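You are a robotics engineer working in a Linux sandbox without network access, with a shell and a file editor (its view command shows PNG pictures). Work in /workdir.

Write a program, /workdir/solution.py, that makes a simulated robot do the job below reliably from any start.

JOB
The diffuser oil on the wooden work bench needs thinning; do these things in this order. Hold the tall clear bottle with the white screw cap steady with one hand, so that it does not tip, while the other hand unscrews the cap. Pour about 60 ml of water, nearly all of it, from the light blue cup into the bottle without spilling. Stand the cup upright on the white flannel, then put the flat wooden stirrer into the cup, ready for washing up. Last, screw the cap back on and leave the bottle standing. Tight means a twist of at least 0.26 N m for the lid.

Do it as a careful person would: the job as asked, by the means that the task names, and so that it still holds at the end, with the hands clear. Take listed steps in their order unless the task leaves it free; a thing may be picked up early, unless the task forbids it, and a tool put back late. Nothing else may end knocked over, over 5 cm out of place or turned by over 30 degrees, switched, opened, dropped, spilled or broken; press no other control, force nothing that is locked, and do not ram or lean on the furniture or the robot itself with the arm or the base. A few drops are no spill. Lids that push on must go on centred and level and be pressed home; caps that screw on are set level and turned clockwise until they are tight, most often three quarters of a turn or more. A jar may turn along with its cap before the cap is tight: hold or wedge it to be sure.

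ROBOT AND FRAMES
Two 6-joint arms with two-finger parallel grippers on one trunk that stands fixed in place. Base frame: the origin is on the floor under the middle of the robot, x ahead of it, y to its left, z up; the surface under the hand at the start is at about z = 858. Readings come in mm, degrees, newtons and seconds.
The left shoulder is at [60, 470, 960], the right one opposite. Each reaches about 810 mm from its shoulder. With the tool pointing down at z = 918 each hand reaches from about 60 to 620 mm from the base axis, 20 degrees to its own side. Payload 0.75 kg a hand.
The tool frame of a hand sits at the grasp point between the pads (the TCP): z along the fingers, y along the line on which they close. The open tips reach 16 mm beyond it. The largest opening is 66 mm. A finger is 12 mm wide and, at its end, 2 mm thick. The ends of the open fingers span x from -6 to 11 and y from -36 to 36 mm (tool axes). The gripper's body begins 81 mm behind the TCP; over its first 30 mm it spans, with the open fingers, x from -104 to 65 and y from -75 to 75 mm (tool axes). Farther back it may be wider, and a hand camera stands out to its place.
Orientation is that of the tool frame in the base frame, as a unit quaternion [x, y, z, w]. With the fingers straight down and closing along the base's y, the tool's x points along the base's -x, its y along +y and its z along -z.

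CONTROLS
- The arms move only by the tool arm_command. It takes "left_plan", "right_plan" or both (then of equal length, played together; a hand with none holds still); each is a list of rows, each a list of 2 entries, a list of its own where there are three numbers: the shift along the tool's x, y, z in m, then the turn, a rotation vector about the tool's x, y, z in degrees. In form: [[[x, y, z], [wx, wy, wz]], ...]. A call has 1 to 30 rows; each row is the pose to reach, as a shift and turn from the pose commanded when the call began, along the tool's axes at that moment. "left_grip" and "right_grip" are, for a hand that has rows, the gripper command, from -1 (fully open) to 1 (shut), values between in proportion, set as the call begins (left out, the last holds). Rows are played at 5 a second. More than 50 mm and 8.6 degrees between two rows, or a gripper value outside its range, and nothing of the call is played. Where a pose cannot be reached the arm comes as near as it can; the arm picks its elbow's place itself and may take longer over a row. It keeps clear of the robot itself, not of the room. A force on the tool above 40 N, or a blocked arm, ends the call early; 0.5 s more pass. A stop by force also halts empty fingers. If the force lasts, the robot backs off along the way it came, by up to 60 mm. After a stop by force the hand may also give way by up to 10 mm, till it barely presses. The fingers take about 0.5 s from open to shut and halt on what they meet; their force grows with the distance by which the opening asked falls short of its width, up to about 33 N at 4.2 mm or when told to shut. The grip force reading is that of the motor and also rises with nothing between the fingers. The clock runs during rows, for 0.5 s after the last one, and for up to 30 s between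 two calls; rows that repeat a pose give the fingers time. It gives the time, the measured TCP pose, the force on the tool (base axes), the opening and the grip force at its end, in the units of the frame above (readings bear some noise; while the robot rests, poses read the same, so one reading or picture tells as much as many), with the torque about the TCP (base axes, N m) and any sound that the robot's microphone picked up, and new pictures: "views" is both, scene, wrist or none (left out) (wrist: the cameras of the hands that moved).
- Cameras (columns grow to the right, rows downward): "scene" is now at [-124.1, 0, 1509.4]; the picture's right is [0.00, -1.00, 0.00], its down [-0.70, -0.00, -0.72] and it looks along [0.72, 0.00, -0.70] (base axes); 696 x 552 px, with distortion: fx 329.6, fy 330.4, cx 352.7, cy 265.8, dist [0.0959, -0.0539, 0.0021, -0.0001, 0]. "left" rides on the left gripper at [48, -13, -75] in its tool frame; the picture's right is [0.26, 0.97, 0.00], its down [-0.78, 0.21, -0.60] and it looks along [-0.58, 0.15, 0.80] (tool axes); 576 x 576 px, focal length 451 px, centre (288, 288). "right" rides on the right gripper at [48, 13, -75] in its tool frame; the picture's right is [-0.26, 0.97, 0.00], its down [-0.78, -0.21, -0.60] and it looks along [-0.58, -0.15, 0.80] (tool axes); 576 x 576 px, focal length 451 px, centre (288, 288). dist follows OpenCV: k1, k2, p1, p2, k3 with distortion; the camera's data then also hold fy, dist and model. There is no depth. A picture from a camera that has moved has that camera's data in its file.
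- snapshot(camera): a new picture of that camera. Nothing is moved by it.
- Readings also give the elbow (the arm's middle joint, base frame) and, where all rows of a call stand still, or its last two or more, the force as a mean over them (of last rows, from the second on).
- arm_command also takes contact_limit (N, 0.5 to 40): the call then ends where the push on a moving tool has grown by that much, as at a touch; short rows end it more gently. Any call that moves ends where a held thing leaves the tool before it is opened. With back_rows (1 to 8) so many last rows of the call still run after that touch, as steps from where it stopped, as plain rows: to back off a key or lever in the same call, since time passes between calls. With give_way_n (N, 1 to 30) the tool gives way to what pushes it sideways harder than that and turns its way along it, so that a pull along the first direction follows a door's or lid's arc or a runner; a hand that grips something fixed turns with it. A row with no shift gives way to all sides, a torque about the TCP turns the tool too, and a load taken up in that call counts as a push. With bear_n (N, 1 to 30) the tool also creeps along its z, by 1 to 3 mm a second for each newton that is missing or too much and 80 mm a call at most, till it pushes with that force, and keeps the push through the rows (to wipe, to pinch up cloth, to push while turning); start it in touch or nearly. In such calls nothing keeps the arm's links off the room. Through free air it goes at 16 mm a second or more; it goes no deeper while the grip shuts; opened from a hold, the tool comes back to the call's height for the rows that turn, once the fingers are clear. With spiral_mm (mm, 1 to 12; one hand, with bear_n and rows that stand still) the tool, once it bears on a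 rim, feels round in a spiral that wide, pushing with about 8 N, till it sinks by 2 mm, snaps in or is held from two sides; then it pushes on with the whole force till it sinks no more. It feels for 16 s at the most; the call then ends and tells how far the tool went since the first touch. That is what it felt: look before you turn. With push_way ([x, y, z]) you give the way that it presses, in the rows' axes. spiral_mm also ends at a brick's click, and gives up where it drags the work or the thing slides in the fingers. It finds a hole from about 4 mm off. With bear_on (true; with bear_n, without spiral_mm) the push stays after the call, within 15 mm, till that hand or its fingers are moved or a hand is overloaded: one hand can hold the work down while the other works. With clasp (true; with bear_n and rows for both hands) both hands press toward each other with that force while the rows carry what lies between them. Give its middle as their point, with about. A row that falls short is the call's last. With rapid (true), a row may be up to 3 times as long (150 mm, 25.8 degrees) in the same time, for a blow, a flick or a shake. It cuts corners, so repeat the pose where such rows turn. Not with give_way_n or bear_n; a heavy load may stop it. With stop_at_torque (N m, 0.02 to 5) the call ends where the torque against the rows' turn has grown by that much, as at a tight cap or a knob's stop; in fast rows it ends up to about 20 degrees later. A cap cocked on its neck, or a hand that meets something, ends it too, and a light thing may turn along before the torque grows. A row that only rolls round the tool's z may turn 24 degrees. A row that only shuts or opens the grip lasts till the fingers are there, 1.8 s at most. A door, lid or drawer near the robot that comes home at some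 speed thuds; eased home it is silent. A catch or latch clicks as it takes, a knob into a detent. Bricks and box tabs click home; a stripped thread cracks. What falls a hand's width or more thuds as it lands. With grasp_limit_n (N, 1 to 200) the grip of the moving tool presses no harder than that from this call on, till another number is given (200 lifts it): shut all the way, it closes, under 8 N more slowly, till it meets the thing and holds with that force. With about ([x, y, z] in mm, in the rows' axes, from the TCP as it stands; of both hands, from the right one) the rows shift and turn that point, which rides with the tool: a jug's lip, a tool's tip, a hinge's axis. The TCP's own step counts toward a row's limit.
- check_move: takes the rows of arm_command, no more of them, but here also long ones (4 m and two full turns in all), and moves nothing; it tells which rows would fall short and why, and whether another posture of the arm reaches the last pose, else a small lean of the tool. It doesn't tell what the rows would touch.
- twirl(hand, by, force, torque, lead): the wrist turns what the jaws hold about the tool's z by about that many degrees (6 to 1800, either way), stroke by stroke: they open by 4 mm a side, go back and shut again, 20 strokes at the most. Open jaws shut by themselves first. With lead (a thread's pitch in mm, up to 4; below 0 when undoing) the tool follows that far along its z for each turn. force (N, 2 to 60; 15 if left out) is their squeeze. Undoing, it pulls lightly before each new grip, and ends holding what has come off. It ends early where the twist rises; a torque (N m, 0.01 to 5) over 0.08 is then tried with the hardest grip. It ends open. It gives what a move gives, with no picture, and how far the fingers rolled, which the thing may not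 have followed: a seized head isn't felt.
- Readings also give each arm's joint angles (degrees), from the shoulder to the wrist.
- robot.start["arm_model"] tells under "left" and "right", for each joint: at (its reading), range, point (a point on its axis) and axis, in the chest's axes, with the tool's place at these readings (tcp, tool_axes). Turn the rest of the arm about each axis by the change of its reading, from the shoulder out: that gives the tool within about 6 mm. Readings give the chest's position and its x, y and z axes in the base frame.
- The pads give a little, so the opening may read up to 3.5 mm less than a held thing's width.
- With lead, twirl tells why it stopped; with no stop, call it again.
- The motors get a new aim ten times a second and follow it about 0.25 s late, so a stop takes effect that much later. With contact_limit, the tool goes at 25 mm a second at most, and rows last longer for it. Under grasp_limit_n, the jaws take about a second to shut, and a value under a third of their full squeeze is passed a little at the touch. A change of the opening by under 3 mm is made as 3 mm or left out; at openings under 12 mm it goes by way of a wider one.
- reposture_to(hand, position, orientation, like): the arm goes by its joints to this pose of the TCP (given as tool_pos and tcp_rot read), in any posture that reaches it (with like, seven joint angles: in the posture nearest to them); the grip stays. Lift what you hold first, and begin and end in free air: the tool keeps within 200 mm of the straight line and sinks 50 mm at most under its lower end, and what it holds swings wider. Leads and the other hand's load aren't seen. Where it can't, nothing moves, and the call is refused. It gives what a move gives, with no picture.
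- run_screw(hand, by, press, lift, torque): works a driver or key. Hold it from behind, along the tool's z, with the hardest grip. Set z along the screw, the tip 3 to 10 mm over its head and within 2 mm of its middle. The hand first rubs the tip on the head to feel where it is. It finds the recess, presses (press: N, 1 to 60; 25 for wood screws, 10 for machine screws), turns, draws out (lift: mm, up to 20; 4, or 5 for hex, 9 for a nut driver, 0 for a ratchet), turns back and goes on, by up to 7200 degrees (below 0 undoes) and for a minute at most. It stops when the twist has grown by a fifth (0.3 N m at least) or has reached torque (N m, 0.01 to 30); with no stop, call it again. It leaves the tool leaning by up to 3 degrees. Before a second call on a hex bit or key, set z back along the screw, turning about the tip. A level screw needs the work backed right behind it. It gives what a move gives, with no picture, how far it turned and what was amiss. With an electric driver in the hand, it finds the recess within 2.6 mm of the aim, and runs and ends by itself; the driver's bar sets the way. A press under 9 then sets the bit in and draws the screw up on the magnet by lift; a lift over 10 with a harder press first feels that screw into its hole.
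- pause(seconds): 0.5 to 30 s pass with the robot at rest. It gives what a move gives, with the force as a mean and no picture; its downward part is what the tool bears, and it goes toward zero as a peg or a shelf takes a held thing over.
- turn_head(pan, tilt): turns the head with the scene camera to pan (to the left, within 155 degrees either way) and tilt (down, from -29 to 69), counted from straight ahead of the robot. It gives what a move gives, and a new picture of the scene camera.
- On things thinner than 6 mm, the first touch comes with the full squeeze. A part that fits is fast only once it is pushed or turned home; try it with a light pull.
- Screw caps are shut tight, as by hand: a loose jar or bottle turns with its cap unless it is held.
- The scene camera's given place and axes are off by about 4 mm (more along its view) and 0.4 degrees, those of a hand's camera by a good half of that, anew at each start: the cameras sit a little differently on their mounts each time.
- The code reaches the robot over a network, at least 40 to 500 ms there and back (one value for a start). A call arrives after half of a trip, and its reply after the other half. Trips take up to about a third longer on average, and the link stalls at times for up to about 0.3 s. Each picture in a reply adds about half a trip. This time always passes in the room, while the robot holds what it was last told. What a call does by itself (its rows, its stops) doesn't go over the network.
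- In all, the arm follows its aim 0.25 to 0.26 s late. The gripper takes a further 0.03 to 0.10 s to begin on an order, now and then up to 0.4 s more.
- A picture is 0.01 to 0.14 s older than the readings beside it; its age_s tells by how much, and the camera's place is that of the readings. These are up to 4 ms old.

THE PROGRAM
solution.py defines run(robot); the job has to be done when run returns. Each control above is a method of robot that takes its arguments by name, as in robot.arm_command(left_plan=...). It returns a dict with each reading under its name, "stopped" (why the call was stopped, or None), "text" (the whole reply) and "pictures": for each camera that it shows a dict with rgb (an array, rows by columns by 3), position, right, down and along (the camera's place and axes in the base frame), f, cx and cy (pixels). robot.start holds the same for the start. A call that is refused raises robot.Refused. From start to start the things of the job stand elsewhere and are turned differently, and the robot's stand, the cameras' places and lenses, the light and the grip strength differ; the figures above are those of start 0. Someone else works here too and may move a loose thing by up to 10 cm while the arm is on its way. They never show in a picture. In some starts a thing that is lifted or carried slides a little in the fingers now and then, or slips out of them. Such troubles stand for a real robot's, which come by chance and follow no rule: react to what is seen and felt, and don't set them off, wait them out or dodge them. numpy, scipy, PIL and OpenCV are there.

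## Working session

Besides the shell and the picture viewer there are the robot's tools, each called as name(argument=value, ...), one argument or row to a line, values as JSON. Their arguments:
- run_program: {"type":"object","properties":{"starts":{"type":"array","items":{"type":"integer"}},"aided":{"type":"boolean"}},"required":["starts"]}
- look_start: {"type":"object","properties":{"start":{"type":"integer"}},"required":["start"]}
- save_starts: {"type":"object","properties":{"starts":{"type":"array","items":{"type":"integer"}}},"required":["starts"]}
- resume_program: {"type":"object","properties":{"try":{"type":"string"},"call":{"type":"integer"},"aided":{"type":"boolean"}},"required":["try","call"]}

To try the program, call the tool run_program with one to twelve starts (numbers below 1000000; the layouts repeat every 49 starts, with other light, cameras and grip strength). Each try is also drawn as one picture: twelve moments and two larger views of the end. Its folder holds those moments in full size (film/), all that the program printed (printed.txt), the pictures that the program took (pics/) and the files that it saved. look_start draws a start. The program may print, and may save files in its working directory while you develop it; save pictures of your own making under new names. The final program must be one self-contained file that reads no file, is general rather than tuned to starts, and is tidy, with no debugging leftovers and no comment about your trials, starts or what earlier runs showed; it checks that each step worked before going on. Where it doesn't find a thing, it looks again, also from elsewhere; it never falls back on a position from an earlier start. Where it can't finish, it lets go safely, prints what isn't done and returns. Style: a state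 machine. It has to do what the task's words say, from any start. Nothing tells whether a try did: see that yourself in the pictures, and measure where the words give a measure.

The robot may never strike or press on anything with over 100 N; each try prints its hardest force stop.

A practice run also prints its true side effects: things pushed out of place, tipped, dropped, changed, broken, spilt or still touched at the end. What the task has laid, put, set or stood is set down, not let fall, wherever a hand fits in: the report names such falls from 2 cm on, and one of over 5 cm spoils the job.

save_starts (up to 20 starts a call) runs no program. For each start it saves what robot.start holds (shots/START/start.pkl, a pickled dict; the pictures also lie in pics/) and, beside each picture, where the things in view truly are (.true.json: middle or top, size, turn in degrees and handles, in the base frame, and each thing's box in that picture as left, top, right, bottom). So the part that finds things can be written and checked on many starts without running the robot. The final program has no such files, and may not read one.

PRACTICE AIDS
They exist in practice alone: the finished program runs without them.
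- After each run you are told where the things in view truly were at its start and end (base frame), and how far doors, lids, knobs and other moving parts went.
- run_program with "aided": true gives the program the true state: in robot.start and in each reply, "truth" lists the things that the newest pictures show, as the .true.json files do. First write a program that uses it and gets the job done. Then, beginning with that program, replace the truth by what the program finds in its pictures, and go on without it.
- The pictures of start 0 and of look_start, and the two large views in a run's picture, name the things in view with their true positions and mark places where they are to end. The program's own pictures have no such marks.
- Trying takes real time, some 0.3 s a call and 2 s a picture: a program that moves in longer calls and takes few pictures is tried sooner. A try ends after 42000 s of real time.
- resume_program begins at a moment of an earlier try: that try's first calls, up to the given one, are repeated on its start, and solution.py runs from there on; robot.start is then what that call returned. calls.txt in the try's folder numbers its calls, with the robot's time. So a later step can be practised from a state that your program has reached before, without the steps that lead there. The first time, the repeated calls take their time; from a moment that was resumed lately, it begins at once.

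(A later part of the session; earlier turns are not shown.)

run_program(
  starts=[38,39,22,33,34,35,36,32],
  aided=true,
)

```text
start 38: the program ran to its end; ended at 752 s after 354 calls; force stops 0; side effects: none; picture: runs/038_start38/film.png
truly, at the start (base frame, mm): diffuser oil bottle middle [540.0, 20.0, 975.0], turned 21.0 degrees; soaking beaker middle [518.0, 233.0, 912.0], turned -154.0 degrees; face flannel middle [456.0, -303.0, 872.0], its own corners [[384.0, -213.0, 872.0], [367.0, -370.0, 872.0], [523.0, -390.0, 872.0], [540.0, -234.0, 872.0]], 100% lying open; wooden stirrer middle [401.0, 38.0, 872.0], turned 107.0 degrees; stud press lever middle [680.0, -449.0, 1096.0], turned to -0.0 degrees (shut 0.0, open 32.0); leather tab middle [613.0, -484.0, 873.0], turned -107.0 degrees; leather tab middle [621.0, -384.0, 873.0], turned -87.0 degrees
truly, at the end (base frame, mm): diffuser oil bottle middle [521.0, -110.0, 975.0], turned 9.0 degrees; soaking beaker middle [455.0, -306.0, 916.0], turned 95.0 degrees; face flannel middle [455.0, -303.0, 872.0], its own corners [[384.0, -213.0, 872.0], [367.0, -370.0, 872.0], [521.0, -389.0, 872.0], [540.0, -234.0, 872.0]], 100% lying open; wooden stirrer middle [468.0, -327.0, 957.0], turned 120.0 degrees; stud press lever middle [680.0, -449.0, 1096.0], turned to -0.0 degrees (shut 0.0, open 32.0); lid middle [521.0, -110.0, 1070.0], turned -177.0 degrees
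truly, parts that move: stud press lever turns from 0 (shut) to 32 (open) degrees: -0 at the start, -0 to -0 on the way, -0 at the end; stud press ram slides from 0 (shut) to 37 (open) mm: 0 at the start, 0 to 0 on the way, 0 at the end; hot towel cabinet door turns from 0 (shut) to 88 (open) degrees: 0 at the start, 0 to 0 on the way, 0 at the end; electric toothbrush power button slides from 0 (shut) to 3 (open) mm: -0 at the start, -0 to -0 on the way, -0 at the end; battery tester test button slides from 0 (shut) to 3 (open) mm: -0 at the start, -0 to -0 on the way, -0 at the end; battery charger switch slides from 0 (shut) to 14 (open) mm: 0 at the start, 0 to 0 on the way, 0 at the end; right bench unit top drawer slides from 0 (shut) to 504 (open) mm: 0 at the start, 0 to 0 on the way, 0 at the end
Trouble in unscrewing the cap: the left arm cannot reach where it has to go

start 39: the program ran to its end; ended at 596 s after 265 calls; force stops 0; side effects: none; picture: runs/038_start39/film.png
truly, at the start (base frame, mm): diffuser oil bottle middle [388.0, 27.0, 964.0], turned -119.0 degrees; soaking beaker middle [533.0, 189.0, 900.0], turned -101.0 degrees; face flannel middle [449.0, -192.0, 860.0], its own corners [[366.0, -113.0, 860.0], [371.0, -271.0, 860.0], [528.0, -268.0, 860.0], [523.0, -111.0, 860.0]], 100% lying open; wooden stirrer middle [352.0, 333.0, 860.0], turned -55.0 degrees; make-up brush middle [595.0, 453.0, 864.0], turned -74.0 degrees; spare brush head middle [582.0, 578.0, 864.0], turned -96.0 degrees; stud press lever middle [693.0, -304.0, 1085.0], turned to -0.0 degrees (shut 0.0, open 32.0)
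truly, at the end (base frame, mm): diffuser oil bottle middle [390.0, 30.0, 964.0], turned -119.0 degrees; soaking beaker middle [446.0, -194.0, 904.0], turned -147.0 degrees; face flannel middle [449.0, -192.0, 860.0], its own corners [[366.0, -113.0, 860.0], [371.0, -271.0, 860.0], [528.0, -268.0, 860.0], [523.0, -111.0, 860.0]], 100% lying open; wooden stirrer middle [424.0, -181.0, 945.0], turned -31.0 degrees; stud press lever middle [693.0, -304.0, 1085.0], turned to -0.0 degrees (shut 0.0, open 32.0)
truly, parts that move: stud press lever turns from 0 (shut) to 32 (open) degrees: -0 at the start, -0 to -0 on the way, -0 at the end; stud press ram slides from 0 (shut) to 37 (open) mm: 0 at the start, 0 to 0 on the way, 0 at the end; hot towel cabinet door turns from 0 (shut) to 88 (open) degrees: 0 at the start, 0 to 0 on the way, 0 at the end; electric toothbrush power button slides from 0 (shut) to 3 (open) mm: -0 at the start, -0 to -0 on the way, -0 at the end; battery tester test button slides from 0 (shut) to 3 (open) mm: -0 at the start, -0 to -0 on the way, -0 at the end; left bench unit top drawer slides from 0 (shut) to 504 (open) mm: 0 at the start, 0 to 0 on the way, 0 at the end; right bench unit top drawer slides from 0 (shut) to 504 (open) mm: 0 at the start, 0 to 0 on the way, 0 at the end; label printer print button slides from 0 (shut) to 3 (open) mm: -0 at the start, -0 to -0 on the way, -0 at the end

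start 22: the program ran to its end; ended at 665 s after 259 calls; force stops 0; side effects: none; picture: runs/038_start22/film.png
truly, at the start (base frame, mm): diffuser oil bottle middle [496.0, -15.0, 971.0], turned -44.0 degrees; soaking beaker middle [476.0, 279.0, 907.0], turned 110.0 degrees; face flannel middle [402.0, -282.0, 867.0], its own corners [[325.0, -198.0, 867.0], [318.0, -355.0, 867.0], [475.0, -364.0, 867.0], [482.0, -207.0, 867.0]], 100% lying open; wooden stirrer middle [316.0, 223.0, 867.0], turned 67.0 degrees; stud press lever middle [636.0, -413.0, 1092.0], turned to -0.0 degrees (shut 0.0, open 32.0); leather tab middle [572.0, -452.0, 869.0], turned -103.0 degrees; spare brush head middle [593.0, 475.0, 872.0], turned -101.0 degrees; leather tab middle [573.0, -352.0, 869.0], turned -83.0 degrees; make-up brush middle [597.0, 349.0, 871.0], turned -79.0 degrees; stud press ram middle [702.0, -414.0, 981.0], slid to 0.0 (shut 0.0, open 37.0)
truly, at the end (base frame, mm): diffuser oil bottle middle [489.0, -20.0, 971.0], turned -45.0 degrees; soaking beaker middle [399.0, -280.0, 912.0], turned 36.0 degrees; face flannel middle [402.0, -282.0, 867.0], its own corners [[325.0, -198.0, 867.0], [318.0, -355.0, 867.0], [475.0, -364.0, 867.0], [482.0, -207.0, 867.0]], 100% lying open; wooden stirrer middle [416.0, -298.0, 952.0], turned 133.0 degrees; stud press lever middle [636.0, -413.0, 1092.0], turned to -0.0 degrees (shut 0.0, open 32.0); leather tab middle [572.0, -452.0, 869.0], turned -103.0 degrees
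truly, parts that move: stud press lever turns from 0 (shut) to 32 (open) degrees: -0 at the start, -0 to -0 on the way, -0 at the end; stud press ram slides from 0 (shut) to 37 (open) mm: 0 at the start, 0 to 0 on the way, 0 at the end; hot towel cabinet door turns from 0 (shut) to 88 (open) degrees: 0 at the start, 0 to 0 on the way, 0 at the end; electric toothbrush power button slides from 0 (shut) to 3 (open) mm: -0 at the start, -0 to -0 on the way, -0 at the end; battery charger switch slides from 0 (shut) to 14 (open) mm: 0 at the start, 0 to 0 on the way, 0 at the end; battery tester test button slides from 0 (shut) to 3 (open) mm: -0 at the start, -0 to -0 on the way, -0 at the end; left bench unit top drawer slides from 0 (shut) to 504 (open) mm: 0 at the start, 0 to 0 on the way, 0 at the end; ultraviolet steriliser start button slides from 0 (shut) to 3 (open) mm: -0 at the start, -0 to -0 on the way, -0 at the end

start 33: the program ran to its end; ended at 834 s after 342 calls; force stops 0; side effects: none; picture: runs/038_start33/film.png
truly, at the start (base frame, mm): diffuser oil bottle middle [592.0, 185.0, 965.0], turned -51.0 degrees; soaking beaker middle [489.0, 280.0, 902.0], turned 97.0 degrees; face flannel middle [530.0, -138.0, 862.0], its own corners [[445.0, -61.0, 862.0], [453.0, -218.0, 862.0], [610.0, -213.0, 862.0], [602.0, -56.0, 862.0]], 100% lying open; wooden stirrer middle [409.0, 311.0, 862.0], turned 102.0 degrees; lid middle [592.0, 185.0, 1060.0], turned -51.0 degrees
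truly, at the end (base frame, mm): diffuser oil bottle middle [410.0, 146.0, 965.0], turned -55.0 degrees; soaking beaker middle [423.0, 359.0, 906.0], turned 122.0 degrees; face flannel middle [530.0, -138.0, 862.0], its own corners [[445.0, -61.0, 862.0], [453.0, -218.0, 862.0], [610.0, -213.0, 862.0], [602.0, -56.0, 862.0]], 100% lying open; wooden stirrer middle [410.0, 311.0, 862.0], turned 102.0 degrees
truly, parts that move: stud press lever turns from 0 (shut) to 32 (open) degrees: -0 at the start, -0 to -0 on the way, -0 at the end; electric toothbrush power button slides from 0 (shut) to 3 (open) mm: -0 at the start, -0 to -0 on the way, -0 at the end; stud press ram slides from 0 (shut) to 37 (open) mm: 0 at the start, 0 to 0 on the way, 0 at the end; battery tester test button slides from 0 (shut) to 3 (open) mm: -0 at the start, -0 to -0 on the way, -0 at the end; left bench unit top drawer slides from 0 (shut) to 504 (open) mm: 0 at the start, 0 to 0 on the way, 0 at the end; hot towel cabinet door turns from 0 (shut) to 88 (open) degrees: 0 at the start, 0 to 0 on the way, 0 at the end; battery charger switch slides from 0 (shut) to 14 (open) mm: 0 at the start, 0 to 0 on the way, 0 at the end
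Trouble in unscrewing the cap: the right arm cannot reach where it has to go
Trouble in pouring the water: the cup has slid in the fingers
Trouble in pouring the water: the cup is not in front of the fingers
Trouble in pouring the water: the cup is not in front of the fingers
Trouble in pouring the water: the cup is not in front of the fingers
Trouble in pouring the water: the cup is not in front of the fingers
Trouble in pouring the water: the cup is not in front of the fingers
Trouble in pouring the water: the cup is not in front of the fingers
Trouble in pouring the water: the cup is not in front of the fingers
Not done: pouring the water, standing the cup on the flannel, putting the stirrer into the cup, setting the cap on the bottle, screwing the cap tight, standing the bottle where it was

start 34: the program ran to its end; ended at 733 s after 280 calls; force stops 0; side effects: none; picture: runs/038_start34/film.png
truly, at the start (base frame, mm): diffuser oil bottle middle [491.0, 3.0, 964.0], turned 127.0 degrees; soaking beaker middle [398.0, 256.0, 901.0], turned 71.0 degrees; face flannel middle [367.0, -275.0, 861.0], its own corners [[294.0, -187.0, 861.0], [280.0, -344.0, 861.0], [436.0, -361.0, 861.0], [450.0, -204.0, 861.0]], 100% lying open; wooden stirrer middle [307.0, 70.0, 861.0], turned -104.0 degrees; stud press lever middle [595.0, -417.0, 1085.0], turned to -0.0 degrees (shut 0.0, open 32.0); leather tab middle [528.0, -453.0, 862.0], turned -105.0 degrees; leather tab middle [534.0, -353.0, 862.0], turned -85.0 degrees; stud press ram middle [661.0, -421.0, 975.0], slid to 0.0 (shut 0.0, open 37.0); spare brush head middle [594.0, 472.0, 865.0], turned -103.0 degrees; sponge middle [615.0, -518.0, 874.0]; make-up brush middle [591.0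, 346.0, 865.0], turned -81.0 degrees
truly, at the end (base frame, mm): diffuser oil bottle middle [486.0, 2.0, 964.0], turned 129.0 degrees; soaking beaker middle [363.0, -275.0, 905.0], turned -42.0 degrees; face flannel middle [367.0, -276.0, 861.0], its own corners [[294.0, -187.0, 861.0], [280.0, -344.0, 861.0], [436.0, -361.0, 861.0], [450.0, -204.0, 861.0]], 100% lying open; wooden stirrer middle [350.0, -254.0, 946.0], turned -59.0 degrees; stud press lever middle [595.0, -417.0, 1085.0], turned to -0.0 degrees (shut 0.0, open 32.0); leather tab middle [528.0, -453.0, 862.0], turned -105.0 degrees; stud press ram middle [661.0, -421.0, 975.0], slid to 0.0 (shut 0.0, open 37.0); leather tab middle [534.0, -353.0, 862.0], turned -85.0 degrees
truly, parts that move: stud press lever turns from 0 (shut) to 32 (open) degrees: -0 at the start, -0 to -0 on the way, -0 at the end; stud press ram slides from 0 (shut) to 37 (open) mm: 0 at the start, 0 to 0 on the way, 0 at the end; hot towel cabinet door turns from 0 (shut) to 88 (open) degrees: 0 at the start, 0 to 0 on the way, 0 at the end; label printer print button slides from 0 (shut) to 3 (open) mm: -0 at the start, -0 to -0 on the way, -0 at the end; electric toothbrush power button slides from 0 (shut) to 3 (open) mm: -0 at the start, -0 to -0 on the way, -0 at the end; battery tester test button slides from 0 (shut) to 3 (open) mm: -0 at the start, -0 to -0 on the way, -0 at the end; left bench unit top drawer slides from 0 (shut) to 504 (open) mm: 0 at the start, 0 to 0 on the way, 0 at the end; right bench unit top drawer slides from 0 (shut) to 504 (open) mm: 0 at the start, 0 to 0 on the way, 0 at the end

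start 35: the program ran to its end; ended at 605 s after 289 calls; force stops 0; side effects: none; picture: runs/038_start35/film.png
truly, at the start (base frame, mm): diffuser oil bottle middle [450.0, -88.0, 959.0], turned -111.0 degrees; soaking beaker middle [409.0, 191.0, 896.0], turned 140.0 degrees; face flannel middle [382.0, -431.0, 856.0], its own corners [[302.0, -350.0, 856.0], [302.0, -507.0, 856.0], [459.0, -510.0, 856.0], [459.0, -352.0, 856.0]], 100% lying open; wooden stirrer middle [270.0, -1.0, 856.0], turned -113.0 degrees; stud press lever middle [622.0, -551.0, 1080.0], turned to -0.0 degrees (shut 0.0, open 32.0); signet ring middle [544.0, 531.0, 863.0], turned -68.0 degrees; leather tab middle [556.0, -493.0, 857.0], turned -80.0 degrees; flower brooch middle [567.0, 480.0, 862.0], turned -88.0 degrees; trinket dish middle [565.0, 538.0, 861.0], turned -88.0 degrees; spare brush head middle [541.0, 334.0, 860.0], turned -98.0 degrees; silver bangle middle [564.0, 590.0, 863.0], turned -88.0 degrees; label roll middle [583.0, -382.0, 868.0], turned -88.0 degrees; tap aerator middle [586.0, 528.0, 865.0], turned -88.0 degrees; leather tab middle [559.0, -593.0, 857.0], turned -100.0 degrees; lid middle [450.0, -88.0, 1054.0], turned -111.0 degrees; stud press ram middle [688.0, -549.0, 970.0], slid to 0.0 (shut 0.0, open 37.0)
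truly, at the end (base frame, mm): diffuser oil bottle middle [451.0, -86.0, 959.0], turned -108.0 degrees; soaking beaker middle [380.0, -428.0, 900.0], turned -23.0 degrees; face flannel middle [382.0, -431.0, 856.0], its own corners [[302.0, -350.0, 856.0], [302.0, -507.0, 856.0], [459.0, -510.0, 856.0], [459.0, -352.0, 856.0]], 100% lying open; wooden stirrer middle [392.0, -450.0, 941.0], turned 119.0 degrees; stud press lever middle [622.0, -551.0, 1080.0], turned to -0.0 degrees (shut 0.0, open 32.0); signet ring middle [544.0, 531.0, 863.0], turned -68.0 degrees
truly, parts that move: stud press lever turns from 0 (shut) to 32 (open) degrees: -0 at the start, -0 to -0 on the way, -0 at the end; stud press ram slides from 0 (shut) to 37 (open) mm: 0 at the start, 0 to 0 on the way, 0 at the end; electric toothbrush power button slides from 0 (shut) to 3 (open) mm: -0 at the start, -0 to -0 on the way, -0 at the end; label printer print button slides from 0 (shut) to 3 (open) mm: -0 at the start, -0 to -0 on the way, -0 at the end; ultrasonic cleaner start button slides from 0 (shut) to 3 (open) mm: -0 at the start, -0 to -0 on the way, -0 at the end; ultraviolet steriliser lid turns from 0 (shut) to 100 (open) degrees: -0 at the start, -0 to -0 on the way, -0 at the end; battery tester test button slides from 0 (shut) to 3 (open) mm: -0 at the start, -0 to -0 on the way, -0 at the end; ultraviolet steriliser start button slides from 0 (shut) to 3 (open) mm: -0 at the start, -0 to -0 on the way, -0 at the end
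Trouble in pouring the water: the cup has slid in the fingers

start 36: the program ran to its end; ended at 521 s after 238 calls; force stops 0; side effects: none; picture: runs/038_start36/film.png
truly, at the start (base frame, mm): diffuser oil bottle middle [521.0, 106.0, 957.0], turned 4.0 degrees; soaking beaker middle [375.0, 365.0, 894.0], turned -55.0 degrees; face flannel middle [439.0, -180.0, 854.0], its own corners [[354.0, -104.0, 854.0], [363.0, -261.0, 854.0], [520.0, -254.0, 854.0], [511.0, -97.0, 854.0]], 100% lying open; wooden stirrer middle [346.0, 181.0, 854.0], turned -104.0 degrees; make-up brush middle [569.0, 468.0, 858.0], turned -73.0 degrees; spare brush head middle [553.0, 593.0, 858.0], turned -95.0 degrees; stud press lever middle [686.0, -286.0, 1078.0], turned to -0.0 degrees (shut 0.0, open 32.0); lid middle [521.0, 106.0, 1052.0], turned 4.0 degrees; rechargeable battery middle [597.0, 322.0, 862.0], turned -85.0 degrees
truly, at the end (base frame, mm): diffuser oil bottle middle [521.0, 106.0, 957.0], turned 4.0 degrees; soaking beaker middle [426.0, -166.0, 898.0], turned -158.0 degrees; face flannel middle [439.0, -180.0, 854.0], its own corners [[354.0, -104.0, 854.0], [363.0, -261.0, 854.0], [520.0, -254.0, 854.0], [511.0, -97.0, 854.0]], 100% lying open; wooden stirrer middle [406.0, -152.0, 939.0], turned -34.0 degrees
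truly, parts that move: stud press lever turns from 0 (shut) to 32 (open) degrees: -0 at the start, -0 to -0 on the way, -0 at the end; stud press ram slides from 0 (shut) to 37 (open) mm: 0 at the start, 0 to 0 on the way, 0 at the end; hot towel cabinet door turns from 0 (shut) to 88 (open) degrees: 0 at the start, 0 to 0 on the way, 0 at the end; electric toothbrush power button slides from 0 (shut) to 3 (open) mm: -0 at the start, -0 to -0 on the way, -0 at the end; battery tester test button slides from 0 (shut) to 3 (open) mm: -0 at the start, -0 to -0 on the way, -0 at the end; battery charger switch slides from 0 (shut) to 14 (open) mm: 0 at the start, 0 to 0 on the way, 0 at the end; right bench unit top drawer slides from 0 (shut) to 504 (open) mm: 0 at the start, 0 to 0 on the way, 0 at the end; label printer print button slides from 0 (shut) to 3 (open) mm: -0 at the start, -0 to -0 on the way, -0 at the end

start 32: the program ran to its end; ended at 650 s after 301 calls; force stops 0; side effects: none; picture: runs/038_start32/film.png
truly, at the start (base frame, mm): diffuser oil bottle middle [557.0, 32.0, 966.0], turned 119.0 degrees; soaking beaker middle [512.0, 367.0, 902.0], turned 155.0 degrees; face flannel middle [474.0, -130.0, 862.0], its own corners [[386.0, -57.0, 862.0], [401.0, -213.0, 862.0], [557.0, -202.0, 862.0], [543.0, -45.0, 862.0]], 100% lying open; wooden stirrer middle [414.0, 202.0, 862.0], turned -69.0 degrees; make-up brush middle [583.0, 522.0, 866.0], turned -71.0 degrees; spare brush head middle [563.0, 646.0, 867.0], turned -93.0 degrees; rechargeable battery middle [616.0, 377.0, 870.0], turned -83.0 degrees; rechargeable battery middle [620.0, 349.0, 870.0], turned -83.0 degrees
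truly, at the end (base frame, mm): diffuser oil bottle middle [555.0, 34.0, 966.0], turned 103.0 degrees; soaking beaker middle [453.0, -131.0, 907.0], turned 101.0 degrees; face flannel middle [474.0, -130.0, 862.0], its own corners [[386.0, -57.0, 862.0], [401.0, -213.0, 862.0], [557.0, -202.0, 862.0], [543.0, -45.0, 862.0]], 100% lying open; wooden stirrer middle [432.0, -118.0, 948.0], turned -31.0 degrees
truly, parts that move: stud press lever turns from 0 (shut) to 32 (open) degrees: -0 at the start, -0 to -0 on the way, -0 at the end; hot towel cabinet door turns from 0 (shut) to 88 (open) degrees: 0 at the start, 0 to 0 on the way, 0 at the end; stud press ram slides from 0 (shut) to 37 (open) mm: 0 at the start, 0 to 0 on the way, 0 at the end; electric toothbrush power button slides from 0 (shut) to 3 (open) mm: -0 at the start, -0 to -0 on the way, -0 at the end; battery tester test button slides from 0 (shut) to 3 (open) mm: -0 at the start, -0 to -0 on the way, -0 at the end; battery charger switch slides from 0 (shut) to 14 (open) mm: 0 at the start, 0 to 0 on the way, 0 at the end; right bench unit top drawer slides from 0 (shut) to 504 (open) mm: 0 at the start, 0 to 0 on the way, 0 at the end; label printer print button slides from 0 (shut) to 3 (open) mm: -0 at the start, -0 to -0 on the way, -0 at the end
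Trouble in putting the stirrer into the cup: the stirrer is not in front of the fingers
```

```bash
cd /workdir/dev; ls; wc -l [a-z]_*.py; cat par.txt; cat mk.sh; cat S; ls /workdir; ls /workdir/runs 2>/dev/null | tail -20
```

```text
S
a_kin.py
b_cam.py
c_see.py
d_move.py
design.py
devlog.py
dry.py
e_plan.py
ed.py
exp1.py
exp10.py
exp11.py
exp12.py
exp13.py
exp14.py
exp15.py
exp2.py
exp3.py
exp4.py
exp5.py
exp6.py
exp7.py
exp8.py
exp9.py
f_hand.py
fit1.py
fit2.py
fits.py
fr.py
g_job.py
kin.py
lib.py
lock
main.py
mem.py
mk.sh
mkpre.py
mkset.py
mkworlds.py
mont.py
nopour.py
par.txt
par2.txt
pourexp.py
pourexp2.py
pourexp3.py
sets.txt
sfm.py
slide.py
spy.py
t.py
t10.py
t11.py
t11b.py
t12.py
t13.py
t14.py
t15.py
t16.py
t17.py
t18.py
t19.py
t2.py
t20.py
t21.py
t22.py
t23.py
t24.py
t25.py
t26.py
t27.py
t28.py
t3.py
t4.py
t5.py
t6.py
t7.py
t8.py
t9.py
test1.py
test_cal.py
top.py
tr.py
  215 a_kin.py
  186 b_cam.py
  333 c_see.py
  170 d_move.py
  190 e_plan.py
  301 f_hand.py
  422 g_job.py
 1817 total
{'fix':'nopour.py','cap':3000}
#!/bin/bash
cd /workdir/dev; cat [a-z]_*.py devlog.py spy.py $1 > ../solution.py
#!/bin/bash
echo "-- $1"; awk -v a=$2 -v b=$3 '$1>=a && $1<=b' /workdir/runs/$1/say.txt | cut -c1-125 | sed 's/  */ /g'
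bak
bak7
c.png
dev
m.png
m0.png
m1.png
m2.png
m3.png
pics
runs
shots
solution.py
start0
tab.py
036_start27
037_start28
037_start31
037_start32
037_start33
037_start34
037_start35
037_start36
037_start38
038_start22
038_start32
038_start33
038_start34
038_start35
038_start36
038_start38
038_start39
pre
sets
worlds
```

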